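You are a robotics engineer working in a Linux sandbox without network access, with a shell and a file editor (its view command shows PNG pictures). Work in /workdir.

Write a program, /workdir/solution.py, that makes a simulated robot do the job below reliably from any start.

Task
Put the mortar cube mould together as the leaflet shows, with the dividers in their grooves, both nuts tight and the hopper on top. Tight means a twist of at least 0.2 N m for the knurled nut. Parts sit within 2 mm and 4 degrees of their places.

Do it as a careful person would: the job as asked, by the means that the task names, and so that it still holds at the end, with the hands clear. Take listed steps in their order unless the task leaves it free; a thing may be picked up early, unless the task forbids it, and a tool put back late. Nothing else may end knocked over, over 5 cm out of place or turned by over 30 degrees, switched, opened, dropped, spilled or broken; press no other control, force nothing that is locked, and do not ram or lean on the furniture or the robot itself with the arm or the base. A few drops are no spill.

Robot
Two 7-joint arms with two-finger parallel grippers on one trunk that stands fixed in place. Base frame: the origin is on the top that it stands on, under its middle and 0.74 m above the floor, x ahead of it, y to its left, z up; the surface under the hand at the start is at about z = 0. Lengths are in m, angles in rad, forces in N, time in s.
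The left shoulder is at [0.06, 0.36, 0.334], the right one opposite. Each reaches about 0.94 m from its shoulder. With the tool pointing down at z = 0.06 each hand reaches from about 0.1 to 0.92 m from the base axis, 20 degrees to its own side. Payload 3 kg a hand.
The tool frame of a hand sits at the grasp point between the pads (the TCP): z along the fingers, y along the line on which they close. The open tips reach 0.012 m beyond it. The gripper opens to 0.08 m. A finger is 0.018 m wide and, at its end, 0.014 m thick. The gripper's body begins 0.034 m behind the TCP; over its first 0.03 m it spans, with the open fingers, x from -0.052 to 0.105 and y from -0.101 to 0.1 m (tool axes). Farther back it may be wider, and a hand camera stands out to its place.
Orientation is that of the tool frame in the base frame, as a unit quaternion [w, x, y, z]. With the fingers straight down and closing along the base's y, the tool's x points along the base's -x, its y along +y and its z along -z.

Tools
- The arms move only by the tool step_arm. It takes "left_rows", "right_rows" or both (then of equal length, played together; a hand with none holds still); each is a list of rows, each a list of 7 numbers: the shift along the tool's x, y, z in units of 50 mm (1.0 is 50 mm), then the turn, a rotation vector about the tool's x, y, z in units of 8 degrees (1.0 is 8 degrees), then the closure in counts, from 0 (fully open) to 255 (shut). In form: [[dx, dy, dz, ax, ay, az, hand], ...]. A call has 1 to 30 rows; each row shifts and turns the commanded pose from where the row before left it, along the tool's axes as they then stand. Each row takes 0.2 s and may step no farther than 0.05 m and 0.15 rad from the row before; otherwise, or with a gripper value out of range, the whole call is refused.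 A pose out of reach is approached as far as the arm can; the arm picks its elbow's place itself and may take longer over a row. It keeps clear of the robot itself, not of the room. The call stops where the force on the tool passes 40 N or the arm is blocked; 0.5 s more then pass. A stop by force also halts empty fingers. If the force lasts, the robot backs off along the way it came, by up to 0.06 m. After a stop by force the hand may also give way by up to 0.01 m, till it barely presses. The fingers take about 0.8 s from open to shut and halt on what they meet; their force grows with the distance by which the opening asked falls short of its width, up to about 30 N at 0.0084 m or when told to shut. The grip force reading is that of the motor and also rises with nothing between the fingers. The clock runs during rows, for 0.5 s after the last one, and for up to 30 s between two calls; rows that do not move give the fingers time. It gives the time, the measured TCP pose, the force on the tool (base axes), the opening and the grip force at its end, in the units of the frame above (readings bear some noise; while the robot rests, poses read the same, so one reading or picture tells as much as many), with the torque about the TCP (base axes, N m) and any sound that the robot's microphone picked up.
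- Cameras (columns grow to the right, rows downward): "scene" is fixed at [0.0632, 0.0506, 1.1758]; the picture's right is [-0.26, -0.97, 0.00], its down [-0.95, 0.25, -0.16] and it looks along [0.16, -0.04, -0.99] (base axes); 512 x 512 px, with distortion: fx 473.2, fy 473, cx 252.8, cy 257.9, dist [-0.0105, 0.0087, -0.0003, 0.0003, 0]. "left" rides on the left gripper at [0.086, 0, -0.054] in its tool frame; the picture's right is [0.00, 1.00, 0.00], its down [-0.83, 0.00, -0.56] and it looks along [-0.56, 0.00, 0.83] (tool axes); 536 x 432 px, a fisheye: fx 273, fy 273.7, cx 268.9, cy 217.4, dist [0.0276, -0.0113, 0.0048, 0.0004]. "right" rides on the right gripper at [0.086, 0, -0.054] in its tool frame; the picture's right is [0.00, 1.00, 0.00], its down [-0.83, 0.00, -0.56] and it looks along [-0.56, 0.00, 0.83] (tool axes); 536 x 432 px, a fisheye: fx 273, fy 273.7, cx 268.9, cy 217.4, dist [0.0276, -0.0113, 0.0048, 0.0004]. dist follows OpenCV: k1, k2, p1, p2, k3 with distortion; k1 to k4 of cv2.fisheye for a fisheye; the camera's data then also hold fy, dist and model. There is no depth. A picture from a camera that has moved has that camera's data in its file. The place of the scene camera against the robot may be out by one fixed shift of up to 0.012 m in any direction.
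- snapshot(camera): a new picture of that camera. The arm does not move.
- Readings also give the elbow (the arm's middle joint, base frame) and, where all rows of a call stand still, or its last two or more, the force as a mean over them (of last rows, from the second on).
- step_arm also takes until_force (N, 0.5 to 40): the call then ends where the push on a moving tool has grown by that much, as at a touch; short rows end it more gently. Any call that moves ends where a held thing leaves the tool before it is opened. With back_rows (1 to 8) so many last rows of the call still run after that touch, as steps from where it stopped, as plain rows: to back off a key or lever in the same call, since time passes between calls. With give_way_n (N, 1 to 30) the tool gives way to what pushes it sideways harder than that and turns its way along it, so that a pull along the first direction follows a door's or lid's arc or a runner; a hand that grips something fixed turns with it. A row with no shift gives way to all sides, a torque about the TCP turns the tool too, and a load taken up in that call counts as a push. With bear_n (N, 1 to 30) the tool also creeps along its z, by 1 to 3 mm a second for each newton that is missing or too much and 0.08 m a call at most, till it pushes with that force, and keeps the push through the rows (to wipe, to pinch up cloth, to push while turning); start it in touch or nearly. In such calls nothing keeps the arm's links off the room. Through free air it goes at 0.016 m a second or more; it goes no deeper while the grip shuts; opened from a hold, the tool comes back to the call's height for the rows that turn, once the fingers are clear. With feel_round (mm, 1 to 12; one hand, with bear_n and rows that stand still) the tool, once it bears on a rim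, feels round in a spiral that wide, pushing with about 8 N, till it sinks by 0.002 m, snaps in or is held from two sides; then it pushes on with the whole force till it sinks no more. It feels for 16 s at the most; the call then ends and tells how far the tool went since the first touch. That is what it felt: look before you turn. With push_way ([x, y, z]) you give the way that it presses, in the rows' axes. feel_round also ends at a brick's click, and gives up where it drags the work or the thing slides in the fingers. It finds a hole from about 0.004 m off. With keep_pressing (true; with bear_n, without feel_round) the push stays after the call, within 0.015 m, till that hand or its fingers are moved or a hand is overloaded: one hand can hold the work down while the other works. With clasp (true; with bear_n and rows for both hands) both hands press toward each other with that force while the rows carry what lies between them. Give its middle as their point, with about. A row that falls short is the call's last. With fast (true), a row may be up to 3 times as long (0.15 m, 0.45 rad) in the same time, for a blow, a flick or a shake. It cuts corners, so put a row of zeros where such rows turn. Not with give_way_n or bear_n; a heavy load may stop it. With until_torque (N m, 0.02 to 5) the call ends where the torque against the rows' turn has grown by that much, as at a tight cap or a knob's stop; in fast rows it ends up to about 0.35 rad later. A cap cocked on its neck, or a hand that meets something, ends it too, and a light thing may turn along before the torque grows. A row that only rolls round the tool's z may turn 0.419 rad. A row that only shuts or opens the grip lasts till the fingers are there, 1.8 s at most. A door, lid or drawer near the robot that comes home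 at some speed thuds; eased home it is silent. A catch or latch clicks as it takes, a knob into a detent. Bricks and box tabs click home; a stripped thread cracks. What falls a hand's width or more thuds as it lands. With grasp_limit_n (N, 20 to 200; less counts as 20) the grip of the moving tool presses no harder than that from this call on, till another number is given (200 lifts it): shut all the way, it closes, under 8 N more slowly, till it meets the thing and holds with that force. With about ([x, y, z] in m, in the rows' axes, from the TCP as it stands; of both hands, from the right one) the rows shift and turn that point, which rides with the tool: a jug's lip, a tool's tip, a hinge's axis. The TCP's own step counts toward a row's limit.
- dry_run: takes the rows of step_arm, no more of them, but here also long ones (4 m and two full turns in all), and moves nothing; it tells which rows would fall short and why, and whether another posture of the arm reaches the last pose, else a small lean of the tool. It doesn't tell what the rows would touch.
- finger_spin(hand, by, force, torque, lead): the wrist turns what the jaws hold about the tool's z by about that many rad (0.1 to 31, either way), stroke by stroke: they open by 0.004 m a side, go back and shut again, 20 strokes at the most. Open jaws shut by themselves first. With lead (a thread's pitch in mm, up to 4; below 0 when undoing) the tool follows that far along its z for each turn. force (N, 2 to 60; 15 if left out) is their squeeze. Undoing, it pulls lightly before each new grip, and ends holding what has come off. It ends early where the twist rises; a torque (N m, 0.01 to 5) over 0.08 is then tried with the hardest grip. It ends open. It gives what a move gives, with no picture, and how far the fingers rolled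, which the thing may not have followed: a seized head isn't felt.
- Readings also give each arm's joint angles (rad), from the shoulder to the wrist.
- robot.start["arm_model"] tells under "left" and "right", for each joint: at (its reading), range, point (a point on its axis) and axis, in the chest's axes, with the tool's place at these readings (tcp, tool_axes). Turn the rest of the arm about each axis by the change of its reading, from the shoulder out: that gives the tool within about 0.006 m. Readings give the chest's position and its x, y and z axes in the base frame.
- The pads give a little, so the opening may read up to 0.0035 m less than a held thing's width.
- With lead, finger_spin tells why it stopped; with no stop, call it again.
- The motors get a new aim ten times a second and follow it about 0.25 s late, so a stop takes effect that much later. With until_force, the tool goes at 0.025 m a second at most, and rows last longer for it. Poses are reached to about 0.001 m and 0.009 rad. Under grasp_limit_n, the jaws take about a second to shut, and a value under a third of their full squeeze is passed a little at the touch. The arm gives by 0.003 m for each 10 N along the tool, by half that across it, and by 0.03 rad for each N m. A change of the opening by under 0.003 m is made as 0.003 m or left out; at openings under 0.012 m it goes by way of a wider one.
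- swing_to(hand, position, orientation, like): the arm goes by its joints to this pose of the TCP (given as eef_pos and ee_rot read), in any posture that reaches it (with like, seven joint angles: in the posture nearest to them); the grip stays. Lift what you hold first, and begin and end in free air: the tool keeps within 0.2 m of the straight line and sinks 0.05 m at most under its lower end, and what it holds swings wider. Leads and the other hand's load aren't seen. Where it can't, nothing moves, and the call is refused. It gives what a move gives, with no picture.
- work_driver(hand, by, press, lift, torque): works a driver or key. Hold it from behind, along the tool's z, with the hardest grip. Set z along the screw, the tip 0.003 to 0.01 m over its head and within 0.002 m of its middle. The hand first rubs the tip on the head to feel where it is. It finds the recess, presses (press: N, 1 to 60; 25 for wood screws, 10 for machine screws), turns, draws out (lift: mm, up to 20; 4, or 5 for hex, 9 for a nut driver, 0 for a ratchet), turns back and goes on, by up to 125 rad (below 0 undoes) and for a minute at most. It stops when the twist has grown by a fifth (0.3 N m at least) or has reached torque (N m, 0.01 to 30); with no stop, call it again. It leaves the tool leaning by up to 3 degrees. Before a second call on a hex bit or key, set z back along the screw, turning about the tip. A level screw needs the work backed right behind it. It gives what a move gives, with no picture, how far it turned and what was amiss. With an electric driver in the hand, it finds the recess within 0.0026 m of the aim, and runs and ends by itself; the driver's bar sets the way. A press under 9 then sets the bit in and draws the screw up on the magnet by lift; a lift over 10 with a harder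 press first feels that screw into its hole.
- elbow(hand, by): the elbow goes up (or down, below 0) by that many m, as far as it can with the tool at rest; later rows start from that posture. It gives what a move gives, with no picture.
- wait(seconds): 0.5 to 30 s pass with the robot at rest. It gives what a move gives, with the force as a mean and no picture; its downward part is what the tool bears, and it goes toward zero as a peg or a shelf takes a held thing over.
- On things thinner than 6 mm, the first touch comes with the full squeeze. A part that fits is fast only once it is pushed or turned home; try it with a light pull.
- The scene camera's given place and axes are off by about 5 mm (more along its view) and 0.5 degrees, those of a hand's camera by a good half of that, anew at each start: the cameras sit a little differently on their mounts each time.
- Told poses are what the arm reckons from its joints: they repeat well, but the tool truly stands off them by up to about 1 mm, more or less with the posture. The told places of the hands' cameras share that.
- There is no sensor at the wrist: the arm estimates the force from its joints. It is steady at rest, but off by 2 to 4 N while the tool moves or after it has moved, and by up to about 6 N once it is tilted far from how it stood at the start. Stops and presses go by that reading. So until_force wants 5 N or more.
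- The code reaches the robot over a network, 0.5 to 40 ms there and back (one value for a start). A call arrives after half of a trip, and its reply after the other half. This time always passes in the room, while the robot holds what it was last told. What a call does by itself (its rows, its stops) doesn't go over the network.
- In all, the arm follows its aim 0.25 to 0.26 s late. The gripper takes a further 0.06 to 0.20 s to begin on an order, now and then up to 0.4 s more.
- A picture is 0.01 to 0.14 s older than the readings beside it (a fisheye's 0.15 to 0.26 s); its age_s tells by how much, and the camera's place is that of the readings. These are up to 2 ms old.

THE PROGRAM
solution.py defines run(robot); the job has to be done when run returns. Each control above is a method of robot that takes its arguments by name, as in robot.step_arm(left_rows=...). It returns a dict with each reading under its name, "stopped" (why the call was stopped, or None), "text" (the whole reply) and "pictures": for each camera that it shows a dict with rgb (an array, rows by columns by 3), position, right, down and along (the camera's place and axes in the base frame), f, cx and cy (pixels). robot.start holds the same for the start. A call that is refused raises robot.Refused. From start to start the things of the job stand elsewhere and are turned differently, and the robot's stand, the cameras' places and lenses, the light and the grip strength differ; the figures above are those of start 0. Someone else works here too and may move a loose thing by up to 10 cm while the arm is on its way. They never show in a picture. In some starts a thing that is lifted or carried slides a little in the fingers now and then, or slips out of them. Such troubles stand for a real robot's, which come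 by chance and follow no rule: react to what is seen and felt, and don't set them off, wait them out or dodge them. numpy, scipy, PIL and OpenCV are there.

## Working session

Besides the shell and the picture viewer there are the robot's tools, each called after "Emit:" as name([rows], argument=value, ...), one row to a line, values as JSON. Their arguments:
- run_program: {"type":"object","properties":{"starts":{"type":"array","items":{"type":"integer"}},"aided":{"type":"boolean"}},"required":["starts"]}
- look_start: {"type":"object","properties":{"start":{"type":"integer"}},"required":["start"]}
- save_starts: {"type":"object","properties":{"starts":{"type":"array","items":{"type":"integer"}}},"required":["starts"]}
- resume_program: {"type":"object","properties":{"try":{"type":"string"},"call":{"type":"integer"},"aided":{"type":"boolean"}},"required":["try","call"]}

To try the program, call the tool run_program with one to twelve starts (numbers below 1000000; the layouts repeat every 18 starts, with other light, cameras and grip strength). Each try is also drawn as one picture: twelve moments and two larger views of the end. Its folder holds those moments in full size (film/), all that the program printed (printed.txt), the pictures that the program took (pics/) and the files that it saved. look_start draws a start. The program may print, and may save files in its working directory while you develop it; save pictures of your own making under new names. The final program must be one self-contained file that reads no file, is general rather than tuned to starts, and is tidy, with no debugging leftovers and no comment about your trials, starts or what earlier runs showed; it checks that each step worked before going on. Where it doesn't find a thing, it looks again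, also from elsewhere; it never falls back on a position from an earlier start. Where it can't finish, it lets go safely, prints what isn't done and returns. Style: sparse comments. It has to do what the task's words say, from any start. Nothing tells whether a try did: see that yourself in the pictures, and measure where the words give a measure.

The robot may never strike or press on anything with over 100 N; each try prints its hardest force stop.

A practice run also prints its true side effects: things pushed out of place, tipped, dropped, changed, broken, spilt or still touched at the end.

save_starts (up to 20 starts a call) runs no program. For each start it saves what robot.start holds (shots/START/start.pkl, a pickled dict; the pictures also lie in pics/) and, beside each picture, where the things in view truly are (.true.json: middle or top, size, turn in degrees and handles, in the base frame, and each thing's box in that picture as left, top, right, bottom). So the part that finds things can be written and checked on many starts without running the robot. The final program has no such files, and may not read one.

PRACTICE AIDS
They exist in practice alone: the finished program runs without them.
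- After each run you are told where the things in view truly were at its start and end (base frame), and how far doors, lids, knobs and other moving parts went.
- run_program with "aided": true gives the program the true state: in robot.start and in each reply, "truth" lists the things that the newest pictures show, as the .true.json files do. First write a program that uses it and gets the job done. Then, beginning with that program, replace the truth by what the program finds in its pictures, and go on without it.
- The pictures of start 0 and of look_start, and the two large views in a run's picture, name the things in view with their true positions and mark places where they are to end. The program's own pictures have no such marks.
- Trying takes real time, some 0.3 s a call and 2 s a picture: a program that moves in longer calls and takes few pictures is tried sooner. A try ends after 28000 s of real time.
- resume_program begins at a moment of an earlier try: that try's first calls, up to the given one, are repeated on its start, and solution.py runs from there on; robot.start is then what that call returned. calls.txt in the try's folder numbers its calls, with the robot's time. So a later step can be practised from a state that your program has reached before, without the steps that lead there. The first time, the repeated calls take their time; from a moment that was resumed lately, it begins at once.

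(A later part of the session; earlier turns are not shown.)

```bash
cd /workdir && cat src/e_robot.py
```

```text
# ---------------------------------------------------------------- moving an arm

PARK = np.array([-0.6, -0.6, 0, 1.9, 0, 1.84, -0.6])
READY = np.array([0.4, -0.3, 0, 2.3, 0, 1.15, -0.8])
JOINT_WEIGHTS = np.array([1, 1.5, 1, 1.2, 0.6, 0.6, 0.3])
SELF_MARGIN, SWING_MARGIN = 0.023, 0.018
OPEN = 0.08
ROW_UNITS = np.array([0.05] * 3 + [8 * DEG] * 3)


class Trouble(Exception):
    """A step did not work out."""


class Blocked(Trouble):
    """An arm cannot go where it was to go."""


class Lost(Trouble):
    """A thing was looked for everywhere in vain."""


class Slid(Trouble):
    """A held thing no longer lies in the fingers as it was planned."""


class Missing(Trouble):
    """A thing is not where it was."""

    def __init__(self, thing, why="is not where it was"):
        super().__init__(f"the {thing.kind} {why}")
        thing.lost = True


class Room:
    """What one arm has to keep clear of."""

    def __init__(self, arm, things, floor=0.0, other_q=None):
        self.arm, self.floor = arm, floor
        other = arm.other
        self.other = other.chain.balls(other.q if other_q is None else other_q)
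        self.tall, self.all = Obstacles(), Obstacles()
        leaflet = next((t for t in things if t.kind == "leaflet"), None)
        used = np.array([t.xy for t in things if not t.hand] + [arm.pose[:2, 3]])
        borders = [(side * np.pi / 2, max(0.76, (side * used[:, 1]).max() + 0.2)) for side in (1, -1)]
        if leaflet:
            borders.append((yaw_of(leaflet.pose), leaflet.xy @ leaflet.pose[:2, 0] + 0.2))
        else:
            borders += [(a, max(0.68, (used @ (np.cos(a), np.sin(a))).max() + 0.15)) for a in (0.27, -0.27)]
        for group in (self.tall, self.all):
            group.add(MAST, np.eye(4), 0.004)
            for yaw, distance in borders:
                group.add(ROOM_WALL, flat(0, 0, 0, yaw) @ frame((distance, 0, 0)), 0.0)
            if leaflet:
                group.add(LEAFLET_SHEET, leaflet.pose @ pitched(-SHEET_LEAN), 0.007)
                group.add(LEAFLET_STAND, leaflet.pose, 0.007)
        for one in (arm, other):
            self.all.add(PEDESTAL, flat(*one.chain.shoulder[:2]), 0.003)
        for thing in things:
            if thing.kind != "leaflet" and not thing.hand:
                self.all.add(thing.shape.bounds(), thing.pose, 0.0015)
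                if apply(thing.pose, thing.shape.points)[:, 2].max() > 0.1:
                    self.tall.add(thing.shape.extent(), thing.pose, 0.01)

    def hand_gap(self, tools, opening):
        boxes = hand_boxes(opening)
        low = lowest(boxes, tools) - self.floor
        return np.minimum(self.all.to_boxes(boxes, tools), low + 0.03 * (low > 0))

    def load_gap(self, tools, load):
        kind, grip = load
        return self.all.to_boxes(SHAPES[kind].bounds(), tools @ grip)

    def arm_gap(self, q, load=None):
        chain = self.arm.chain
        balls, tools = chain.balls(q), chain.tools(q)
        trunk = np.concatenate([balls[:, LINK <= 3], np.repeat(self.other, len(balls), 0)], 1)
        links = balls[:, (LINK >= 3) & (LINK <= 6)]
        height = (links[..., 2] - links[..., 3]).min(1) - self.floor
        gaps = [self.tall.to_balls(links), height - 0.02,
                ball_gaps(balls[:, (LINK >= 2) & (LINK <= 6)], self.other) - SELF_MARGIN,
                ball_gaps(links[:, -6:], balls[:, LINK <= 2]) - SELF_MARGIN,
                boxes_to_balls(HAND, tools, trunk) - SELF_MARGIN]
        if height.min() < 0.11:
            gaps[0][height < 0.11] = self.all.to_balls(links[height < 0.11]) - 0.004
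        if load:
            gaps.append(boxes_to_balls(SHAPES[load[0]].bounds(), tools @ load[1], trunk))
        return np.min(gaps, 0)

    def swing_gap(self, q, opening, load):
        """The least gap of postures on the way: the hand points downward and stays over all that could be moved."""
        tools = self.arm.chain.tools(q)
        gaps = [self.arm_gap(q, load), self.hand_gap(tools, opening), 0.1 * (-0.2 - tools[:, 2, 2]),
                tools[:, 2, 3] - 0.08, 0.5 * self.arm.chain.slack(q).min(1)]
        if load:
            gaps += [self.load_gap(tools, load), lowest(SHAPES[load[0]].bounds(), tools @ load[1]) - 0.05]
        return np.min(gaps, 0)

    def strain(self, q, load=None):
        """How awkward postures are; infinite where they are not allowed."""
        slack, gap = self.arm.chain.slack(q), self.arm_gap(q, load)
        cost = (8 * (np.maximum(0.3 - slack, 0) ** 2).sum(1) + 0.12 * q[:, 2] ** 2 + 0.25 * q[:, 4] ** 2
                + 3 * np.maximum(1.0 - q[:, 3], 0) ** 2 + 60 * np.maximum(0.018 - gap, 0))
        return np.where((slack.min(1) > 0.03) & (gap > 0), cost, np.inf)

    def posture(self, path, load=None, near=None):
        """The best posture at the last of the tool poses from which straight moves pass all: (cost, posture)."""
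        chain = self.arm.chain
        q = chain.postures(path[0])
        if not len(q):
            return np.inf, None
        cost = self.strain(q, load)
        order = np.argsort(cost)[:np.isfinite(cost).sum()]
        order = np.r_[order[:12:2], order[12::max(1, len(order) // 14)]]
        q, cost = q[order], cost[order]
        for A, B in zip(path, path[1:]):
            d, a = apart(A, B)
            n = int(max(d / 0.035, a / 0.15)) + 1
            for k in range(n):
                if len(q):
                    q, ok = chain.follow(q, between(A, B, (k + 1) / n))
                    cost = np.where(ok, np.maximum(cost, self.strain(q, load)), np.inf)
                    q, cost = q[np.isfinite(cost)], cost[np.isfinite(cost)]
        if not len(q):
            return np.inf, None
        total = cost + (0 if near is None else 0.1 * np.abs(q - near).max(1))
        return cost[np.argmin(total)], q[np.argmin(total)]


class Route:
    """A way by the joints between two postures, grown as two trees; the room left tapers off toward the ends."""

    def __init__(self, room, ends, opening, load):
        self.room, self.chain, self.opening, self.load = room, room.arm.chain, opening, load
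        self.ends = np.array(ends)
        self.spots = self.chain.tools(self.ends)[:, :3, 3]
        self.leeway = np.minimum(room.swing_gap(self.ends, opening, load), 0.004) - 0.003

    def farthest(self, a, b):
        q = np.linspace(a, b, int(np.abs(b - a).max() / 0.04) + 2)
        away = (np.linalg.norm(self.chain.tools(q)[:, None, :3, 3] - self.spots, axis=2)
                + 0.03 * np.abs(q[:, None] - self.ends).max(2))
        need = np.minimum(SWING_MARGIN, (self.leeway + 0.1 * away).min(1))
        for k in range(0, len(q), 20):
            tight = np.flatnonzero(self.room.swing_gap(q[k:k + 20], self.opening, self.load) < need[k:k + 20])
            if len(tight):
                return q[max(k + tight[0] - 2, 0)]
        return b

    def joins(self, a, b):
        return self.farthest(a, b) is b

    def climb(self, q):
        way, T = [q], self.chain.tools(q)[0]
        for z in np.arange(T[2, 3] + 0.06, 0.33, 0.06):
            higher, ok = self.chain.follow(way[-1], frame((*T[:2, 3], z), T[:3, :3]))
            if not (ok[0] and self.joins(way[-1], higher[0])):
                break
            way.append(higher[0])
        return way

    def grow(self, tree, target):
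        """A tree is a list of ways from its root; returns the way that now leads nearest to the target."""
        way = tree[np.argmin(np.linalg.norm((np.array([w[-1] for w in tree]) - target) * JOINT_WEIGHTS, axis=1))]
        end = self.farthest(way[-1], target)
        if end is not target and np.abs(end - way[-1]).max() < 0.05:
            return way
        tree += [way + [(way[-1] + end) / 2], way + [end]]
        return tree[-1]

    def shortened(self, way):
        short, i = [way[0]], 0
        while i < len(way) - 1:
            i = next(j for j in range(len(way) - 1, i, -1) if j == i + 1 or self.joins(way[i], way[j]))
            short.append(way[i])
        return short

    def find(self, seed=0):
        a, b = self.ends
        if self.joins(a, b):
            return [b]
        climbs = self.climb(a), self.climb(b)
        trees = [[way[:k + 1] for k in range(len(way))] for way in climbs]
        random = np.random.default_rng(seed)
        for k in range(900):
            ends = climbs[0][-1], climbs[1][-1]
            centre = (ends[k % 2], a + random.random() * (b - a), (*READY[:6], (a[6] + b[6]) / 2))[k % 3]
            target = np.clip(centre + random.normal(size=7) * random.random() * 0.8, self.chain.low, self.chain.high)
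            first = self.grow(trees[k % 2], target if k else ends[1])
            second = self.grow(trees[1 - k % 2], first[-1])
            if second[-1] is first[-1]:
                way = self.shortened((first + second[-2::-1])[::-1 if k % 2 else 1])
                halves = [q for u, v in zip(way, way[1:]) for q in np.linspace(u, v, 4)[:-1]] + [b]
                better = self.shortened(halves[::-1])[::-1]
                return (better if len(better) <= len(way) else way)[1:]
        return None


class Arm:
    """One arm with its gripper and camera."""

    def __init__(self, robot, readings, hand):
        self.robot, self.readings, self.hand = robot, readings, hand
        self.chain = Chain(robot.start["arm_model"][hand], np.array(robot.start["chest position"]))
        self.other = None
        self.trim, self.bench = np.eye(4), np.full(3, 110.0)
        self.aim = self.pose
        self.closure = self.counts(self.opening)
        self.held = None
        self.way_out, self.mishaps = [], []

    @property
    def pose(self):
        w, x, y, z = self.readings[self.hand + "_ee_rot"]
        return frame(self.readings[self.hand + "_eef_pos"], Rotation.from_quat([x, y, z, w]).as_matrix())

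    @property
    def q(self):
        return np.array(self.readings[self.hand + "_joint angles"])

    @property
    def opening(self):
        return self.readings[self.hand + "_gripper_width"]

    @property
    def torque(self):
        return np.array(self.readings[self.hand + "_torque"])

    @property
    def load(self):
        return self.held and (self.held.kind, self.held.pose)

    def misgiving(self, tool):
        """A cost for tool poses like those at which something went wrong."""
        return 4.0 * sum(d < 0.012 and a < 0.12 for d, a in (apart(tool, T) for T in self.mishaps))

    @staticmethod
    def counts(opening):
        return int(np.clip(round(255 * (1 - opening / OPEN)), 0, 255))

    def call(self, name, **arguments):
        try:
            reply = getattr(self.robot, name)(**arguments)
        except self.robot.Refused as refusal:
            raise Blocked(f"the {self.hand} arm refused: {refusal}") from None
        if "t" in reply:
            self.readings.update(reply)
            for arm in (self, self.other):
                if arm.held and (arm.opening < 1.2 * MM or arm is self and "left the tool" in str(reply["stopped"])):
                    arm.aim = arm.pose
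                    raise Missing(arm.release(arm.pose @ arm.held.pose, astray=True), "slipped out of the fingers")
        return reply

    def hold(self, thing, grip):
        thing.pose, thing.hand, self.held = grip, self, thing

    def release(self, pose, astray=False):
        thing, self.held = self.held, None
        thing.pose, thing.hand, thing.astray = pose, None, astray
        return thing

    def rows(self, targets, step):
        """Rows of three decimals, each of which makes up for the rounding of those before it."""
        rows, now = [], self.aim
        for start, target in zip((self.aim, *targets), targets):
            d, a = apart(start, target)
            only_roll = np.abs(six(inv(start) @ target)[:5] * (1, 1, 0.1, 1, 1)).max() < 1e-4
            n = int(max(d / step, a / (0.39 if only_roll else 0.14))) + 1
            for k in range(n):
                row = np.round(six(inv(now) @ between(start, target, (k + 1) / n)) / ROW_UNITS, 3)
                rows.append([*row.tolist(), self.closure])
                now = now @ nudge(row * ROW_UNITS)
        return rows

    def move(self, *targets, step=0.03, **options):
        """Goes straight through the tool poses; returns why it did not arrive, or None."""
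        rows = self.rows(targets, step)
        for k in range(0, len(rows), 30):
            stopped = self.call("step_arm", **{self.hand + "_rows": rows[k:k + 30]}, **options)["stopped"]
            if stopped:
                self.aim = self.pose
                return stopped
        d, a = apart(self.pose, targets[-1])
        arrived = d < 0.005 and a < 0.04
        self.aim = targets[-1] if arrived else self.pose
        return None if arrived else "it fell short"

    def approach(self, *targets):
        """Goes gently through poses at which nothing should be touched."""
        stopped = self.move(*targets, until_force=10)
        if not stopped and apart(self.pose, self.aim)[0] > 1.5 * MM:
            self.aim = frame(self.pose[:3, 3], self.aim[:3, :3])
            stopped = self.move(targets[-1], until_force=10)
        if stopped:
            raise Trouble(f"the {self.hand} hand did not get through: {stopped}")

    def back_out(self):
        way = [T for T in self.way_out if T[2, 3] > self.pose[2, 3] - 0.003]
        self.way_out = []
        if way:
            self.move(frame((*self.aim[:2, 3], way[0][2, 3]), self.aim[:3, :3]), *way[1:])

    def grip(self, opening):
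        if self.counts(opening) != self.closure:
            self.closure = self.counts(opening)
            self.call("step_arm", **{self.hand + "_rows": [[0, 0, 0, 0, 0, 0, self.closure]]})

    def swing(self, q, piece=1.3):
        """Goes by the joints, in pieces that keep the tool close to the path that was checked.

        A piece that is refused is cut up, and a short one is felt along in rows."""
        start = self.q
        n = int(np.abs((q - start) * (1, 1, 1, 1, 1, 1, 0.2)).max() / piece) + 1
        for like in np.linspace(start, q, n + 1)[1:]:
            T = self.chain.tools(like)[0]
            x, y, z, w = Rotation.from_matrix(T[:3, :3]).as_quat().tolist()
            try:
                stopped = self.call("swing_to", hand=self.hand, position=T[:3, 3].tolist(), orientation=[w, x, y, z],
                                    like=like.tolist())["stopped"]
                self.aim = self.pose if stopped else T
            except Blocked:
                if piece > 0.3:
                    stopped = self.swing(like, 0.3)
                elif np.abs(self.q - like)[:4].max() < 0.6:
                    stopped = self.move(T, until_force=12)
                else:
                    raise
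            if stopped:
                raise Trouble(f"the {self.hand} arm was stopped: {stopped}")

    def travel(self, q, room):
        if np.abs(q - self.q).max() < 0.02:
            return
        way = Route(room, (self.q, q), self.opening, self.load).find(len(self.mishaps))
        if way is None:
            raise Blocked(f"no free way for the {self.hand} arm")
        for posture in way:
            self.swing(posture)

    def look(self):
        self.call("wait", seconds=0.5)
        picture = self.call("snapshot", camera=self.hand)["pictures"][self.hand]
        balls = np.r_[self.chain.balls(self.q)[0, LINK <= 4], self.other.chain.balls(self.other.q)[0]]
        balls[:, 3] += 0.006
        return View(picture, self, balls)
```

```bash
cd /workdir && cat tmp/s5.py; echo ------; cat tmp/s4.py; echo -----; cat exp/e10.py; echo ----; cat exp/rec.py exp/rec2.py; echo ----; cat exp/t_hunt.py; ls; ls tries | tail -15
```

```text
__name__='x'
exec(open('/workdir/exp/t_job.py').read().split("if __name__=='__main__':\n    for n")[0])
for p in eval(sys.argv[1]):
    ts=[t for t in scene(10) if 'wall' not in t.kind and t.kind!='divider' and not (t.kind=='clamp bar' and t.xy[0]>.2)]
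    [t for t in ts if t.kind=='clamp bar'][0].pose=seat(p[0],p[1],0,p[2]); print(p,end=' ')
    sim(10,ts,[('clamp bar',STEPS[4][1][:1])])
------
exec(open('/workdir/exp/t_job.py').read().split("if __name__=='__main__':\n    for n")[0])
ts=[t for t in scene(10) if 'wall' not in t.kind and t.kind!='divider' and (t.kind!='nut' or sys.argv[1]=='1') and not (t.kind=='clamp bar' and t.xy[0]>.2)]
job=Job(Fake(10)); job.things=ts; job.floor=0
for a in job.arms: setq(a,PARK)
th=job.all('clamp bar')[0]
for p in ((45,220,0),(60,220,0),(75,220,0),(90,220,0),(120,220,0),(45,225,-15),(0,230,-15),(0,200,15),(30,200,0),(0,180,0)):
    th.pose=seat(p[0],p[1],0,p[2]); t0=time.time(); pl=Planner(job,'clamp bar',STEPS[4][1])
    ks=sorted(pl.picks(th,th.pose),key=lambda k:k[0])
    print(p,[(round(k[0],1),k[1].hand,round(k[3].held[0,3]*1e3),round(np.arcsin(k[3].held[2,0])/DEG),k[3].skew) for k in ks[:3]],round(time.time()-t0),flush=True)
-----

def _topple(job,kind,roll,axis,drop):
    seats=dict(STEPS)[kind]
    plan=Planner(job,kind,seats).best(); job.take(plan); arm,t=plan.arm,plan.thing
    room=job.room(arm)
    spots=np.array([flat(x,y,0) for x in np.arange(.22,.55,.03) for y in np.arange(-.5,.5,.03)])
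    box=np.array([[[-.07,-.07,0],[.07,.07,.1]]])
    spots=spots[room.all.to_boxes(box,spots)>0]; spots=spots[np.argsort(cramp(spots[:,:2,3])+.02*np.abs(spots[:,1,3]-arm.pose[1,3]))]
    for spot in spots:
        for yaw in ROUND:
            T=spot@flat(0,0,0,yaw*DEG)@DOWN@frame(R=rot(np.eye(3)[axis]*roll*DEG))
            T=raised(T,max(drop-lowest(t.shape.bounds(),(T@t.pose)[None])[0],.012-lowest(hand_boxes(.08),T[None])[0]))
            path=[T,raised(T,.08)]
            if room.hand_gap(passing(path),.08).min()<.005 or room.load_gap(passing(path),arm.load).min()<.015: continue
            c,q=room.posture(path,arm.load,arm.q)
            if c<2:
                job.go(arm,q); arm.way_out=[path[1]]; arm.approach(T); arm.release(arm.pose@t.pose,True); arm.grip(OPEN); arm.back_out()
                t.lost=True; _log('## toppled',kind); job.hunt(t); return t
    raise Lost('no spot')
def _right(job,kind):
    for _ in range(6):
        plan=Planner(job,kind,dict(STEPS)[kind]).best()
        if plan is None: raise Lost('no plan')
        if plan.seat is not None and plan.pick: plan.thing.astray=False; return
        if plan.seat is not None: plan=Planner(job,kind,[]).onward(plan.thing,False)
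        if plan.pick and plan.put: job.take(plan)
        (job.shove if plan.put is None else job.set_down)(plan)
def _exp(robot):
    job=Job(robot); job.persist(job.survey,2)
    if not workable(job):
        job.persist(functools.partial(job.make_room,job.base.pose)); _log('## workable',workable(job))
        job.shove(shove_plan(job,job.base,job.base.pose)); job.shove(shove_plan(job,job.base,job.base.pose))
    elif min(t.xy[0] for t in job.all('clamp bar'))<.05:
        for _ in range(3): job.persist(job.advance)
        min(job.all('clamp bar'),key=lambda t:t.xy[0]).astray=True
        for _ in range(2): job.persist(lambda:_right(job,'clamp bar'))
    else:
        rng=np.random.default_rng(int(robot.start['pictures']['left']['rgb'].sum()))
        job.persist(job.advance); job.persist(job.advance)
        for kind,roll,axis,drop in (('side wall',40,0,.004),('divider',40,0,.01),('clamp bar',65,0,.03),('nut',65,1,.01),('divider',55,1,.02)):
            try:
                _topple(job,kind,roll,axis,drop+rng.random()*.03); job.persist(lambda:_right(job,kind),4)
            except Trouble as e:
                _log('## GAVE UP',kind,repr(e)); job.recover(e); job.persist(job.withdraw,3)
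            if 'wall' in kind: job.persist(job.advance)
    job.persist(job.withdraw,3)
def run(robot): _guard(_exp,robot)
----


# dev recorder: saves every snapshot with readings, logs every call
import pickle as _pk, time as _tm, traceback as _tb
np.set_printoptions(suppress=True, linewidth=200, precision=2)
_call = Arm.call
_count = [0]; _calls = [0]
def _log(*a): print(*a,file=open('log.txt','a'))
def _v(x,d=1): return '['+' '.join(f'{v:.{d}f}' for v in x)+']'
def _six(T): return _v(T[:3,3]*1e3)+_v(rotvec(T)/DEG)
def _logged(self, name, **kw):
    _calls[0]+=1
    try:
        r = _call(self, name, **kw)
    except Trouble as e:
        _log(f'!! REFUSED {name} {e}',_v(kw.get('like',[]),2)); raise
    if name == 'snapshot':
        c = kw['camera']; p = dict(r['pictures'][c]); p['cam'] = c; p['truth'] = r.get('truth')
        p['read'] = {k: v for k, v in self.readings.items() if k not in ('pictures', 'truth', 'text', 'arm_model', 'scene', 'left', 'right')}
        _pk.dump(p, open(f's{_count[0]:03d}.pkl', 'wb')); line = f'snap s{_count[0]:03d} {c}'; _count[0] += 1
    elif 't' in r:
        h = self.hand
        opts = ' '.join(f'{k}={v:.3g}' if isinstance(v,float) else f'{k}={v}' for k, v in kw.items() if not k.endswith('_rows') and k not in ('position', 'orientation', 'like', 'hand'))
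        line = f"c{_calls[0]} {r['t']:.0f}s {name} {h[0]} n={len(kw.get(h + '_rows', []))} {opts} p={_v(np.array(r[h + '_eef_pos']) * 1e3)} F={_v(r[h + '_wrist_force'])} Tz={r[h+'_torque'][2]} w={r[h + '_gripper_width']}"
        if 'like' in kw: line += f" J={_v(r[h + '_joint angles'], 2)} dq={np.abs(np.array(kw['like']) - r[h + '_joint angles']).max():.2f}"
        extra = [l for l in r['text'].split('\n') if not l.startswith(('stops so far','t:', 'left_', 'right_', 'chest', 'left joints', 'right joints'))]
        if extra: line += ' | ' + ' / '.join(extra).replace("the force on the tool changed by as much as was asked; the commanded pose now lies on the row's line, as far along as the tool got","touch")
    else:
        line = f"{name} {r['text']}"
    _log(line)
    return r
Arm.call = _logged

def _wrap(cls,name,after):
    f=getattr(cls,name)
    def g(self,*a,**k):
        t0=_tm.process_time()
        try: r=f(self,*a,**k)
        except Trouble as e:
            after(self,repr(e),_tm.process_time()-t0,*a); raise
        after(self,r,_tm.process_time()-t0,*a); return r
    setattr(cls,name,g)
_job=[None]; _grasp=[np.eye(4)]
def _state(job): return ({a.hand:(a.trim.copy(),a.bench.copy()) for a in job.arms},[(t.kind,t.pose,t.hand and t.hand.hand,t.seat,t.astray,t.tight) for t in job.things])
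def _restore(job,f):
    tr,ts=_pk.load(open(f,'rb')); job.things=[]; job.floor=0.0
    for a in job.arms: a.trim[:],a.bench[:]=tr[a.hand]
    for k,p,h,s,*more in ts:
        t=Thing(k,p); t.seat=s; job.things.append(t)
        if more: t.astray,t.tight=more
        if h: t.hand=job.arms[HANDS.index(h)]; t.hand.held=t; t.hand.closure=255
def _save(): _pk.dump(_state(_job[0]),open(f'c{_calls[0]}.pkl','wb'))
_init=Job.__init__
def _i(self,robot): _init(self,robot); _job[0]=self
Job.__init__=_i
_look=Arm.look
def _lk(self):
    _pk.dump(_state(_job[0]),open(f'w{_count[0]:03d}.pkl','wb')); return _look(self)
Arm.look=_lk
def _sv(job,r,dt):
    _pk.dump(_state(job),open('survey.pkl','wb'))
    for a in job.arms: _log('# trim',a.hand,_six(a.trim))
    _log('# things',len(job.things),f'cpu {dt:.0f}')
_wrap(Job,'survey',_sv)
def _pl(pl,p,dt):
    _save()
    if p and not p.put: return _log(f'## c{_calls[0]} plan shove',pl.kind,p.arm.hand,_six(p.pick.tool),_v(p.pick.shift*1e3),_six(p.place),f'cpu {dt:.0f}')
    if p: _grasp[0]=g=p.grasp.held
    _log(f'## c{_calls[0]} plan',pl.kind,p and f"{p.arm.hand} {p.cost:.1f} from {_v(p.thing.xy*1e3,0)} grasp {_v(g[:2,3]*1e3,0)} pitch {np.arcsin(g[2,0])/DEG:.0f} skew {p.grasp.skew} "+('seat '+_v(p.seat[:2,3]*1e3,0) if p.seat is not None else 'to '+_six(p.place)),f'cpu {dt:.0f}')
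_wrap(Planner,'best',_pl)
_wrap(Job,'confirm',lambda job,r,dt,v,t:_log('# confirm',t.kind,r or '',_six(t.pose),_v(support([v],t,job.things),2)))
_feel=feel
def feel(v,t,o):
    r=_feel(v,t,o); _log('# feel',t.kind,_six(t.pose@_grasp[0]),f'{r:.2f}'); return r
_sup=support; _last=[None]
def support(v,t,o=()):
    r=_sup(v,t,o); _last[0]=r,t.pose; return r
_wrap(Job,'sight',lambda job,r,dt,v,k,p:_log('# sight',_v(_last[0][0],2),_six(_last[0][1]),r if isinstance(r,str) else 'seat off '+_six(inv(_last[0][1]@p)@r)))
_wrap(Job,'line_up',lambda job,r,dt,p:_log('# part in seat frame',r if isinstance(r,str) else _six(inv(r@p.thing.pose)@p.arm.pose@p.thing.pose)))
_wrap(Job,'check_seat',lambda job,r,dt,v,t:_log('## seated',t.kind,r or '',_six(inv(t.pose)@_last[0][1]),_v(_last[0][0],2)))
_wrap(Job,'level',lambda job,r,dt,v,t:_log('# level',r if isinstance(r,str) else f'{r*1e3:.1f}',_v(support([v],t,job.things),2)))
_wrap(Job,'tighten',lambda job,r,dt,t:(_save(),_log(f'## c{_calls[0]} tighten',r,f'cpu {dt:.0f}')))
_recover=Job.recover
def _rc(job,e):
    _save(); _log(f'## c{_calls[0]} TROUBLE',repr(e)); return _recover(job,e)
Job.recover=_rc
_run=run
def _guard(f,*a):
    try: f(*a)
    except Exception as e:
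        _log('!! '+_tb.format_exc()); print('FAILED',repr(e))
    _save(); _log(f'## c{_calls[0]} end')
def run(robot): _guard(_run,robot)
_wrap(Job,'stroke',lambda job,r,dt,a,n,t,by,*_:_log('# stroke %.1f twist'%by,r if isinstance(r,str) else '%.2f'%r))
_lc=label_contrast
def label_contrast(*a):
    r=_lc(*a); _log('# label contrast',r); return r
_wrap(Job,'find_label',lambda job,r,dt:_log('## label',r,'base yaw %.0f'%(yaw_of(job.base.pose)/DEG)))
_wrap(Hunt,'best',lambda h,r,dt:_log('## hunt',h.kind,f's{_count[0]-len(h.views)}+{len(h.views)}',_six(r[0]),'up',_v(r[0][2,:3],2),'%.2f'%r[1],f'cpu {dt:.0f}'))
_wrap(Job,'shove',lambda job,r,dt,p:_log('## shoved',r,p.thing.kind,_six(p.place),_six(p.thing.pose)))
----
exec(open('/workdir/tmp/see.py').read().split("if __name__")[0])
import re
def cases():
    out=[]
    for f in sorted(glob.glob('/workdir/runs/020_*/log.txt')):
        for l in open(f):
            m=re.match(r'## drop (.*) (\d+) (\d+) (\d+)$',l)
            if m: out.append((os.path.dirname(f),m[1],int(m[2]),int(m[3]),int(m[4])))
    return out
def crop(v,t,others,sc=2,r=None):
    c=v.project(apply(t.pose,t.shape.extent()[0].mean(0))); r=r or (125 if np.ptp(t.shape.extent()[0],axis=0).max()>.1 else 50)
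    c=np.clip(c,r,(536-r,432-r)); s=250/r/2
    return overlay(v,[t],s,(c[0]-r,c[1]-r,c[0]+r,c[1]+r),others)
def one(run,kind,i,a,b):
    arms=fake_arms(int(run.split('start')[1])); things=world(run,a,arms); t=things[i] if isinstance(i,int) else i(things); assert t.kind==kind
    views=[load(f'{run}/s{n:03d}.pkl',arms) for n in range(a,b)]; others=[o for o in things if o is not t]
    t0=time.time(); h=Hunt(views,t,others,t.xy,.2); t1=time.time(); f=Thing(kind,h.best()[0])
    P=apply(f.pose,list(itertools.product(*f.shape.extent()[0].T))); c=P.mean(0)
    tr=[x for v in views for x in (v.truth or []) if KIND.get(x['name'])==kind]
    x=min(tr,key=lambda x:np.linalg.norm(np.array(x['centre'][:2])-c[:2]),default=None)
    print(run[-2:],a,kind,'sup %.2f %.0f'%support(views,f,others),'up',f.pose[2,:3],'z %.0f %.0f'%(P[:,2].min()*1e3,P[:,2].max()*1e3),'away %.0f'%(np.linalg.norm(c[:2]-t.xy)*1e3),x and ('err %.0f'%(np.linalg.norm(np.array(x['centre'][:2])-c[:2])*1e3),x['foot_top_z']),'%.0f+%.0fs'%(t1-t0,time.time()-t1),flush=True)
    return crop(views[0],f,others)
if __name__=='__main__':
    cs=cases(); sel=eval(sys.argv[1]); sheet([one(*cs[k]) for k in sel],6,f'/workdir/tmp/{sys.argv[2]}.png')
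__pycache__
exp
mk.sh
pics
res.sh
runs
shots
solution.py
src
start0
tmpls: cannot access 'tries': No such file or directory
```

```bash
cd /workdir && cat src/a_geom.py src/d_arm.py
```

```text
"""Assembles the six-gang mortar cube mould with two arms and their hand cameras."""
import copy
import functools
import itertools

import cv2
import numpy as np
from scipy.optimize import least_squares
from scipy.spatial import cKDTree
from scipy.spatial.transform import Rotation

MM = 1e-3
DEG = np.pi / 180
HANDS = ("left", "right")


# ---------------------------------------------------------------- frames

def rot(v):
    return cv2.Rodrigues(np.array(v, float))[0]


def rotvec(R):
    return Rotation.from_matrix(R[:3, :3]).as_rotvec()


def frame(p=(0, 0, 0), R=None):
    T = np.eye(4)
    T[:3, 3] = p
    if R is not None:
        T[:3, :3] = R
    return T


def flat(x, y, z=0.0, yaw=0.0):
    return frame((x, y, z), rot((0, 0, yaw)))


def inv(T):
    return frame(-T[:3, :3].T @ T[:3, 3], T[:3, :3].T)


def apply(T, P):
    return np.asarray(P, float) @ T[:3, :3].T + T[:3, 3]


def nudge(v):
    return frame(v[:3], rot(v[3:]))


def six(T):
    return np.r_[T[:3, 3], rotvec(T)]


def shifted(T, d):
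    return frame(d) @ T


def raised(T, dz):
    return frame((0, 0, dz)) @ T


def spun(T, angle):
    return frame(T[:3, 3], rot((0, 0, angle)) @ T[:3, :3])


def yaw_of(T):
    return np.arctan2(T[1, 0], T[0, 0])


def tilt_of(T):
    return np.arccos(np.clip(T[2, 2], -1, 1))


def levelled(T, z):
    return flat(*T[:2, 3], z, yaw_of(T))


def wrap(a, period=2 * np.pi):
    return (a + period / 2) % period - period / 2


def apart(A, B):
    return np.linalg.norm(A[:3, 3] - B[:3, 3]), np.linalg.norm(rotvec(A[:3, :3].T @ B[:3, :3]))


def between(A, B, s):
    turn = rotvec(A[:3, :3].T @ B[:3, :3])
    return frame(A[:3, 3] + s * (B[:3, 3] - A[:3, 3]), A[:3, :3] @ rot(s * turn))


def unit(v):
    return v / (np.linalg.norm(v, axis=-1, keepdims=True) + 1e-12)


HALF_TURN = flat(0, 0, 0, np.pi)
DOWN = frame(R=np.diag([-1.0, 1.0, -1.0]))


def pitched(a):
    return frame(R=rot((0, a, 0)))


class Shape:
    """Boxes (for sight lines and clearance) and edges (for fitting) of a rigid thing, given in mm."""

    def __init__(self, spacing=2.0):
        self.spacing = spacing
        self.boxes = np.zeros((0, 2, 3))
        self.points = np.zeros((0, 3))
        self.tangents = np.zeros((0, 3))
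        self.edge_ids = np.zeros(0, int)
        self.radii = np.zeros(0)
        self.hull = None

    def bounds(self):
        return self.extent() if self.hull is None else self.hull

    def extent(self):
        return np.array([[self.boxes[:, 0].min(0), self.boxes[:, 1].max(0)]])

    def join(self, other, T):
        """Takes in another shape whose frame T lies square to this one's."""
        self.boxes = np.concatenate([self.boxes, np.sort(apply(T, other.boxes), axis=1)])
        self.points = np.vstack([self.points, apply(T, other.points)])
        self.tangents = np.vstack([self.tangents, other.tangents @ T[:3, :3].T])
        self.edge_ids = np.r_[self.edge_ids, other.edge_ids + self.edge_ids.max(initial=-1) + 1]
        self.radii = np.r_[self.radii, other.radii]

    def box(self, x, y, z):
        corners = np.sort(np.array([x, y, z], float).T, axis=0) * MM
        self.boxes = np.concatenate([self.boxes, corners[None]])

    def _add(self, points, tangents, radius=0.0):
        n = len(points)
        self.points = np.vstack([self.points, points * MM])
        self.tangents = np.vstack([self.tangents, unit(np.broadcast_to(tangents, (n, 3)))])
        self.edge_ids = np.r_[self.edge_ids, np.full(n, self.edge_ids.max(initial=-1) + 1)]
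        self.radii = np.r_[self.radii, np.full(n, radius * MM)]

    def line(self, a, b, radius=0.0):
        a, b = np.array(a, float), np.array(b, float)
        n = max(1, int(np.linalg.norm(b - a) / self.spacing - 0.37))
        self._add(a + np.outer((np.arange(n) + 1) / (n + 1), b - a), b - a, radius)

    def loop(self, outline, z):
        for a, b in zip(outline, outline[1:] + outline[:1]):
            self.line((*a, z), (*b, z))

    def prism(self, outline, z0, z1):
        self.loop(outline, z0)
        self.loop(outline, z1)
        for p in outline:
            self.line((*p, z0), (*p, z1))

    def ring(self, x, y, z, r):
        n = max(14, int(2 * np.pi * r / self.spacing))
        a = np.arange(n) * 2 * np.pi / n
        self._add(np.c_[x + r * np.cos(a), y + r * np.sin(a), np.full(n, z)],
                  np.c_[-np.sin(a), np.cos(a), np.zeros(n)])

    def rod(self, x, y, z0, z1, r):
        for side in (r, -r):
            self.line((x, y, z0), (x, y, z1), side)

    def outline_from(self, eye):
        """Edge points, with those of round rods moved to the outline seen from eye."""
        sight = self.points - eye
        return self.points + self.radii[:, None] * unit(np.cross(self.tangents, sight))


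def rectangle(a, b):
    return [(a, b), (-a, b), (-a, -b), (a, -b)]


def hidden_by(boxes, T, eye, P, shrink=0.25 * MM):
    """Which points lie behind one of the boxes, whose frame is T."""
    back = inv(T)
    e = apply(back, eye)
    d = (apply(back, P) - e).T
    d = (1 / np.where(np.abs(d) < 1e-9, 1e-9, d)).astype(np.float32)
    low, high = (boxes[:, 0] + shrink - e).astype(np.float32), (boxes[:, 1] - shrink - e).astype(np.float32)
    near, far = 0, 1
    for k in range(3):
        t0, t1 = low[:, k, None] * d[k], high[:, k, None] * d[k]
        near, far = np.maximum(near, np.minimum(t0, t1)), np.minimum(far, np.maximum(t0, t1))
    return (near < far).any(0)


# ---------------------------------------------------------------- arm kinematics and clearance

UPPER_ARM = np.array([0.0825, 0, 0.316])
FOREARM = np.array([-0.0825, 0, 0.384])
WRIST = np.array([-0.088, 0, 0.207])
# Balls round the links of the right arm, stretched upright: link, place from its joint, radius.
LINK_BALLS = np.array([
    (0, 0.003, 0.006, -0.283, 0.078), (0, -0.085, 0, -0.275, 0.075), (0, 0.005, 0.005, -0.22, 0.073),
    (1, 0, 0, -0.17, 0.058), (1, 0, 0, -0.12, 0.058), (1, 0, -0.03, -0.06, 0.056), (1, -0.008, -0.075, -0.006, 0.06),
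    (2, 0, 0, 0, 0.06), (2, -0.006, 0.07, 0.008, 0.059), (2, 0, 0.03, 0.06, 0.058), (2, 0, 0, 0.12, 0.058),
    (3, 0, 0, 0.18, 0.058), (3, 0.01, 0.01, 0.24, 0.058), (3, 0.08, 0.055, 0.316, 0.057),
    (4, 0, -0.055, 0, 0.057), (4, 0, 0, 0, 0.057), (4, -0.07, -0.01, 0.07, 0.06),
    (5, 0, 0, -0.24, 0.058), (5, 0, 0.04, -0.18, 0.052), (5, 0, 0.08, -0.13, 0.04), (5, 0, 0.086, -0.07, 0.038),
    (5, 0, 0.072, 0, 0.058),
    (6, 0, 0, 0, 0.052), (6, -0.088, -0.003, -0.035, 0.048), (6, -0.088, 0, 0.02, 0.048), (6, -0.088, 0, 0.07, 0.048),
    (7, 0, -0.07, -0.06, 0.042), (7, 0, 0, -0.065, 0.052), (7, 0, 0.07, -0.06, 0.042), (7, 0.085, 0, -0.055, 0.03),
    (7, 0, -0.06, -0.12, 0.03), (7, 0, -0.04, -0.01, 0.025), (7, 0, 0.04, -0.01, 0.025)])
LINK = LINK_BALLS[:, 0].astype(int)


def turns(axis, a):
    c, s = np.cos(a), np.sin(a)
    R = np.zeros(np.shape(a) + (3, 3))
    i, j = (axis + 1) % 3, (axis + 2) % 3
    R[..., axis, axis], R[..., i, i], R[..., j, j], R[..., j, i], R[..., i, j] = 1, c, c, s, -s
    return R


class Chain:
    """Kinematics of one arm; the left one is the mirror image of the right."""

    def __init__(self, model, chest):
        self.shoulder = np.array(model["point"][0]) + chest
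        self.mirror = np.array([1, -1 if self.shoulder[1] > 0 else 1, 1])
        self.low, self.high = np.array(model["range"]).T

    def links(self, q):
        """Origins (n, 8, 3) and axes (n, 8, 3, 3) of the pedestal and the links; the last is the tool."""
        q = np.atleast_2d(q)
        R = [np.broadcast_to(np.eye(3), (len(q), 3, 3))]
        for k in range(7):
            R.append(R[-1] @ turns(1 if k % 2 else 2, q[:, k]))
        elbow = R[3] @ UPPER_ARM
        wrist = elbow + R[4] @ FOREARM
        origins = np.stack([0 * elbow] * 4 + [elbow, wrist, wrist, wrist + R[6] @ WRIST], 1)
        return origins * self.mirror + self.shoulder, np.stack(R, 1) * np.outer(self.mirror, self.mirror)

    def tools(self, q):
        p, R = self.links(q)
        T = np.tile(np.eye(4), (len(p), 1, 1))
        T[:, :3, 3], T[:, :3, :3] = p[:, 7], R[:, 7]
        return T

    def balls(self, q):
        p, R = self.links(q)
        centres = p[:, LINK] + np.einsum("nkij,kj->nki", R[:, LINK], LINK_BALLS[:, 1:4] * self.mirror)
        return np.concatenate([centres, np.broadcast_to(LINK_BALLS[:, 4:], centres.shape[:2] + (1,))], 2)

    def slack(self, q):
        return np.minimum(q - self.low, self.high - q)

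    def postures(self, T):
        """Postures that reach a tool pose, spread over the arm's freedom."""
        q7 = np.tile(np.arange(self.low[6], self.high[6], 0.03), 2)
        R6 = (T[:3, :3] * np.outer(self.mirror, self.mirror)) @ turns(2, -q7)
        wrist = (T[:3, 3] - self.shoulder) * self.mirror - R6 @ WRIST
        a, b = np.linalg.norm(UPPER_ARM), np.linalg.norm(FOREARM)
        with np.errstate(invalid="ignore"):
            q4 = (np.arccos(((wrist ** 2).sum(1) - a * a - b * b) / (2 * a * b))
                  + np.arcsin(UPPER_ARM[0] / a) - np.arcsin(FOREARM[0] / b))
            v4 = turns(1, -q4) @ UPPER_ARM + FOREARM
            v6 = np.einsum("nji,nj->ni", R6, wrist)
            q5 = np.arcsin(-v6[:, 1] / v4[:, 0])
        q5[len(q5) // 2:] = wrap(np.pi - q5[len(q5) // 2:])
        q6 = wrap(np.arctan2(v4[:, 0] * np.cos(q5), v4[:, 2]) - np.arctan2(v6[:, 0], v6[:, 2]) - 1.3) + 1.3
        R3 = R6 @ turns(1, -q6) @ turns(2, -q5) @ turns(1, -q4)
        q1, q3 = np.arctan2(R3[:, 1, 2], R3[:, 0, 2]), np.arctan2(R3[:, 2, 1], -R3[:, 2, 0])
        q2 = np.arccos(np.clip(R3[:, 2, 2], -1, 1))
        q = np.r_[np.c_[q1, q2, q3, q4, q5, q6, q7], np.c_[wrap(q1 + np.pi), -q2, wrap(q3 + np.pi), q4, q5, q6, q7]]
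        return q[(self.slack(q) > 0.02).all(1)]

    def follow(self, q, T, pull=None):
        """Takes postures to a nearby tool pose by the least motion; also tells which of them arrive."""
        q = np.array(q, float, ndmin=2)
        for step in range(14):
            p, R = self.links(q)
            axes = np.stack([R[:, k + 1, :, 1 if k % 2 else 2] * (1 if k % 2 else self.mirror[1]) for k in range(7)], 1)
            pivots = np.concatenate([p[:, 1:7], p[:, 7:]], 1)
            J = np.concatenate([np.cross(axes, p[:, 7:] - pivots), 0.3 * axes], 2).transpose(0, 2, 1)
            turn = Rotation.from_matrix(T[:3, :3] @ R[:, 7].transpose(0, 2, 1)).as_rotvec()
            miss = np.c_[T[:3, 3] - p[:, 7], 0.3 * turn]
            size = np.linalg.norm(miss, axis=1)
            if size.max() < 2e-4 and (pull is None or step > 6):
                break
            miss *= np.minimum(1, 0.04 / (size + 1e-9))[:, None]
            drift = 0 * q if pull is None or step > 6 else np.clip(0.5 * (pull - q), -0.25, 0.25)
            miss -= np.einsum("nij,nj->ni", J, drift)
            gain = np.linalg.solve(J @ J.transpose(0, 2, 1) + 1e-5 * np.eye(6), miss[..., None])
            q = np.clip(q + drift + (J.transpose(0, 2, 1) @ gain)[..., 0], self.low, self.high)
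        return q, size < 5e-4


class Obstacles:
    """Turned boxes, each with the room that has to be left round it."""

    def __init__(self):
        self.centres, self.axes = np.zeros((0, 3)), np.zeros((0, 3, 3))
        self.halves, self.margins = np.zeros((0, 3)), np.zeros(0)

    def add(self, boxes, T, margin):
        self.centres = np.r_[self.centres, apply(T, boxes.mean(1))]
        self.axes = np.r_[self.axes, np.tile(T[:3, :3], (len(boxes), 1, 1))]
        self.halves = np.r_[self.halves, (boxes[:, 1] - boxes[:, 0]) / 2]
        self.margins = np.r_[self.margins, np.full(len(boxes), margin)]

    def to_balls(self, balls):
        """The gap left by each row of balls."""
        local = np.einsum("nkmi,mij->nkmj", balls[:, :, None, :3] - self.centres, self.axes, optimize=True)
        gap = np.linalg.norm(np.maximum(np.abs(local) - self.halves, 0), axis=3)
        return (gap - balls[:, :, 3:] - self.margins).min((1, 2), initial=1.0)

    def to_boxes(self, boxes, poses):
        """The gap left by the boxes at each of the poses, by separating axes."""
        R = poses[:, :3, :3]
        mid, half = boxes.mean(1), (boxes[:, 1] - boxes[:, 0]) / 2
        offset = self.centres - (np.einsum("nij,kj->nki", R, mid) + poses[:, None, :3, 3])[:, :, None]
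        span = (np.einsum("nij,kj->nki", np.abs(R), half)[:, :, None]
                + np.einsum("mij,mj->mi", np.abs(self.axes), self.halves))
        n, k, m = np.nonzero((np.abs(offset) - span).max(3) < 0.05)
        t = np.einsum("pi,pij->pj", offset[n, k, m], R[n])
        B = np.einsum("pia,pij->paj", self.axes[m], R[n])
        A = np.broadcast_to(np.eye(3), B.shape)
        L = np.concatenate([A, B, np.cross(A[:, :, None], B[:, None]).reshape(-1, 9, 3)], 1)
        size = np.linalg.norm(L, axis=2)
        gap = (np.abs(np.einsum("pli,pi->pl", L, t)) - np.einsum("pli,pi->pl", np.abs(L), half[k])
               - np.einsum("pla,pa->pl", np.abs(np.einsum("pli,pai->pla", L, B)), self.halves[m]))
        gap = np.where(size > 1e-3, gap / np.maximum(size, 1e-3), -1).max(1, initial=-1) - self.margins[m]
        least = np.full(len(poses), 0.04)
        np.minimum.at(least, n, gap)
        return least


def ball_gaps(a, b):
    return (np.linalg.norm(a[:, :, None, :3] - b[:, None, :, :3], axis=3) - a[:, :, None, 3] - b[:, None, :, 3]).min((1, 2))


def boxes_to_balls(boxes, poses, balls):
    local = np.einsum("nki,nij->nkj", balls[..., :3] - poses[:, None, :3, 3], poses[:, :3, :3])[:, :, None]
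    gap = np.linalg.norm(np.maximum(np.maximum(boxes[:, 0] - local, local - boxes[:, 1]), 0), axis=3)
    return (gap - balls[..., 3:]).min((1, 2))
```

```bash
cd /workdir && cat exp/t_job.py; echo -----; cat tmp/s2.py; echo ----; ls runs | tail -30; sed -n 120,177p src/b_shapes.py
```

```text
# offline: plans and routes of the whole job, with arms that teleport
exec(open('/workdir/exp/t_plan.py').read().split("if __name__")[0])
def setq(a,q):
    T=a.chain.tools(q)[0]; a.readings[a.hand+'_joint angles']=list(q); a.readings[a.hand+'_eef_pos']=list(T[:3,3])
    x,y,z,w=Rotation.from_matrix(T[:3,:3]).as_quat(); a.readings[a.hand+'_ee_rot']=[w,x,y,z]; a.aim=T
SW=[0,0.]
def _swing(a,q): SW[0]+=1; SW[1]+=np.abs(q-a.q)[:6].max(); setq(a,q)
Arm.swing=_swing
def slide(a,*Ts):
    for T in Ts:
        A=a.pose; n=int(apart(A,T)[0]/.02)+1
        for k in range(n): setq(a,a.chain.follow(a.q,between(A,T,(k+1)/n))[0][0])
def sim(n,things=None,steps=STEPS):
    job=Job(Fake(n)); job.things=things or scene(n); job.floor=0; t0=time.time(); line=f'{n}:'; SW[:]=0,0; slow=0
    for a in job.arms: setq(a,PARK)
    o=job.base.pose
    for _ in range(4):
        if workable(job): break
        p=shove_plan(job,job.base,o); job.base.pose=between(job.base.pose,p.place,.7); line+=f' baseshove{p.arm.hand} {six(p.pick.tool)} {p.pick.shift*1e3} {six(job.base.pose)[[0,1,5]]*(1e3,1e3,57.3)}'
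    for kind,seats in steps:
        seats=list(seats); line+=f' | {kind[:3]}'
        for _ in range(8):
            if not seats: break
            t1=time.time(); p=Planner(job,kind,seats).best(); slow=max(slow,time.time()-t1)
            if p is None:
                t=[t for t in job.all(kind) if t.seat is None][0]; line+=f' NONE{t.xy}'; t.seat=seats.pop(0); t.pose=job.base.pose@t.seat; continue
            if p.put is None:
                line+=f' SHOVE{p.arm.hand}{six(p.pick.tool)}{p.pick.shift*1e3}'
                try: job.go(p.arm,p.pick.q)
                except Trouble: line+='NOWAY'
                p.thing.pose=p.place; continue
            a,t,g=p.arm,p.thing,p.grasp.held; pit=round(np.arcsin(g[2,0])/DEG)
            line+=f' {a.hand[0].upper()}{p.cost:.1f}'+(f'p{pit}' if pit else '')+(f'o{g[0,3]*1e3:.0f}' if abs(g[0,3])>.01 else '')+('f' if abs(p.pick.q[4])>1.5 else '')+('F' if abs(p.put.q[4])>1.5 else '')+(f'w{np.hypot(*p.pick.way[-1][:2])*100:.0f}' if len(p.pick.way)>2 else '')+(f's{p.grasp.skew}' if p.grasp.skew else '')+('>' if p.seat is None else '')
            def go(q,tag):
                try: job.go(a,q); return ''
                except Trouble: setq(a.other,PARK); setq(a,q); return ' NOWAY'+tag
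            line+=go(p.pick.q,'1'); a.readings[a.hand+'_gripper_width']=p.grasp.width
            a.held=t; t.hand=a; t.pose=inv(g)
            line+=go(p.put.q,'2'); a.readings[a.hand+'_gripper_width']=p.put.opening
            a.held=t.hand=None; t.seat=p.seat; t.pose=p.place if p.seat is None else job.base.pose@p.seat
            slide(a,raised(t.pose@g,.07))
            if p.seat is None: t.pose=righted(t.kind,grounded(t.kind,settled(t.kind,t.pose))); t.astray=True
            if p.seat is not None: seats=[s for s in seats if np.linalg.norm(s[:3,3]-p.seat[:3,3])>MM]
    print(line,f'| {time.time()-t0:.0f}s max plan {slow:.0f}s swings {SW[0]} {SW[1]:.0f}rad',flush=True)
if __name__=='__main__':
    for n in map(int,sys.argv[1:]): sim(n)
-----
exec(open('/workdir/exp/t_job.py').read().split("if __name__=='__main__':\n    for n")[0])
ts=[t for t in scene(10) if 'wall' not in t.kind and t.kind!='divider']
job=Job(Fake(10)); job.things=ts; job.floor=0
for a in job.arms: setq(a,PARK)
th=min(job.all('clamp bar'),key=lambda t:t.xy[0])
th.pose=flat(float(sys.argv[1]),.22,0,wrap(yaw_of(th.pose),np.pi))
rest=resting(th.kind,th.pose); level=levelled(th.pose@inv(rest),0)
half = np.ptp(apply(rest, th.shape.extent()[0]), axis=0) / 2
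rooms=[job.room(a,th) for a in job.arms]
t0=time.time()
for side,off in ((0,0),(3,.056),(3,-.056),(3,.064),(3,-.064),(1,-.056)):
    contact=level@flat(0,0,0,side*np.pi/2)@frame((-half[side%2],off,8*MM)); 
    out=[]
    for g,room in itertools.product(PUSHES,rooms):
        reach,tool=Reach(room,th.kind,th.pose),contact@g.pose
        tools = np.array([shifted(tool, -back * MM * contact[:3, 0]) for back in range(0, 40, 2)])
        clear = reach.own.to_boxes(finger_boxes(g.width), tools) > 2 * MM
        if not clear.any(): continue
        tool=tools[clear][0]; hg=room.hand_gap(tool[None],g.width)[0]
        if hg<-.01: continue
        ag=[]
        for T in (tool,shifted(tool,.035*contact[:3,0])):
            q=room.arm.chain.postures(T); ag.append(round(room.arm_gap(q).max()*1e3) if len(q) else -99)
        c=reach.push(tool,g.width,.035*contact[:3,0],20).cost
        out.append((min(round(hg*1e3),*ag),round(hg*1e3),ag,round(float(c),1),room.arm.hand[0],round(g.width*1e3),round(np.arcsin(tool[2,0])/DEG),round(yaw_of(tool)/DEG)))
    print(side,off,*sorted(out)[::-1][:5],sep='\n   ',flush=True)
----
020_start45
020_start46
020_start47
020_start48
020_start49
020_start53
021_start14
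021_start19
021_start26
021_start33
021_start38
021_start40
021_start42
021_start43
021_start45
021_start46
021_start47
021_start53
022_start0
022_start10
022_start12
022_start13
022_start16
022_start18
022_start21
022_start22
022_start3
022_start4
022_start46
022_start5
          "hopper": hopper_shape(), "leaflet": leaflet_shape()}
REVERSIBLE = ("middle wall", "side wall", "divider", "nut")


def resting(kind, pose):
    """The pose of a part centred on the origin, lying on the face that is lowest in the given pose."""
    up = np.argmax(np.abs(pose[2, :3]))
    z, x = np.eye(3)[up] * np.sign(pose[2, up]), np.eye(3)[0 if up else 2]
    T = frame(R=np.array([x, np.cross(z, x), z]))
    corners = apply(T, SHAPES[kind].extent()[0])
    return shifted(T, -np.r_[corners.mean(0)[:2], corners[:, 2].min()])


def righted(kind, pose):
    """The same place of a part, with its top upward if it is alike both ways up."""
    if kind in REVERSIBLE and pose[2, 2] < 0:
        pose = pose @ frame((0, 0, SHAPES[kind].extent()[0, 1, 2])) @ pitched(np.pi)
    if kind == "nut":
        pose = pose @ flat(0, 0, 0, np.arctan2(pose[2, 1], pose[2, 0]) if tilt_of(pose) > 0.1 else -yaw_of(pose))
    return pose


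def settled(kind, pose):
    """The pose with the lowest face made level and the middle kept."""
    middle, up = SHAPES[kind].extent()[0].mean(0), pose[:3, :3] @ resting(kind, pose)[2, :3]
    R = rot(unit(np.cross(up, (0, 0, 1))) * np.arccos(min(up[2], 1))) @ pose[:3, :3]
    return frame(apply(pose, middle) - R @ middle, R)


def grounded(kind, pose):
    return raised(pose, -lowest(SHAPES[kind].extent(), pose[None])[0])


def lowest(boxes, poses):
    up = poses[:, None, 2, :3]
    return poses[:, 2, 3] + np.minimum(up * boxes[:, 0], up * boxes[:, 1]).sum(2).min(1)


def boxes_of(*rows):
    s = Shape()
    for row in rows:
        s.box(*row)
    return s.boxes


# A finger from its pad outward: half width, from and to along the closing line, from and to along the tool.
FINGER = [(9, 0, 15, -12, 12), (10, 6, 22, -24, -4), (11, 10, 28, -40, -18), (11, 0, 28, -40, -32)]
PALM = boxes_of(((-32, 29), (-104, 104), (-110, -35)))
HAND = boxes_of(((-22, 22), (-103, 103), (-107, -35)), ((-53, 33), (-24, 24), (-110, -34)),
                ((62, 108), (-19, 19), (-85, -44)), ((30, 70), (-10, 10), (-100, -55)))
MAST = boxes_of(((-50, 50), (-32, 32), (0, 55)), ((-32, 32), (-50, 50), (0, 55)), ((-38, 38), (-34, 34), (0, 100)),
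                ((-110, 73), (-29, 29), (98, 135)), ((-55, 20), (-26, 26), (130, 300)),
                ((-95, -10), (-26, 26), (300, 500)), ((-180, -45), (-35, 35), (500, 1000)),
                ((-900, -100), (-20, 20), (0, 1000)))
PEDESTAL = boxes_of(((-150, 45), (-96, 96), (0, 16)), ((-135, 55), (-72, 72), (0, 95)))
LEAFLET_SHEET = boxes_of(((0, SHEET[1] + 4), (-SHEET[0] / 2 - 2, SHEET[0] / 2 + 2), (-60, 3)))
LEAFLET_STAND = boxes_of(((120, 260), (-SHEET[0] / 2, SHEET[0] / 2), (0, 170)))
ROOM_WALL = boxes_of(((0, 500), (-2000, 2000), (-500, 2000)))
```

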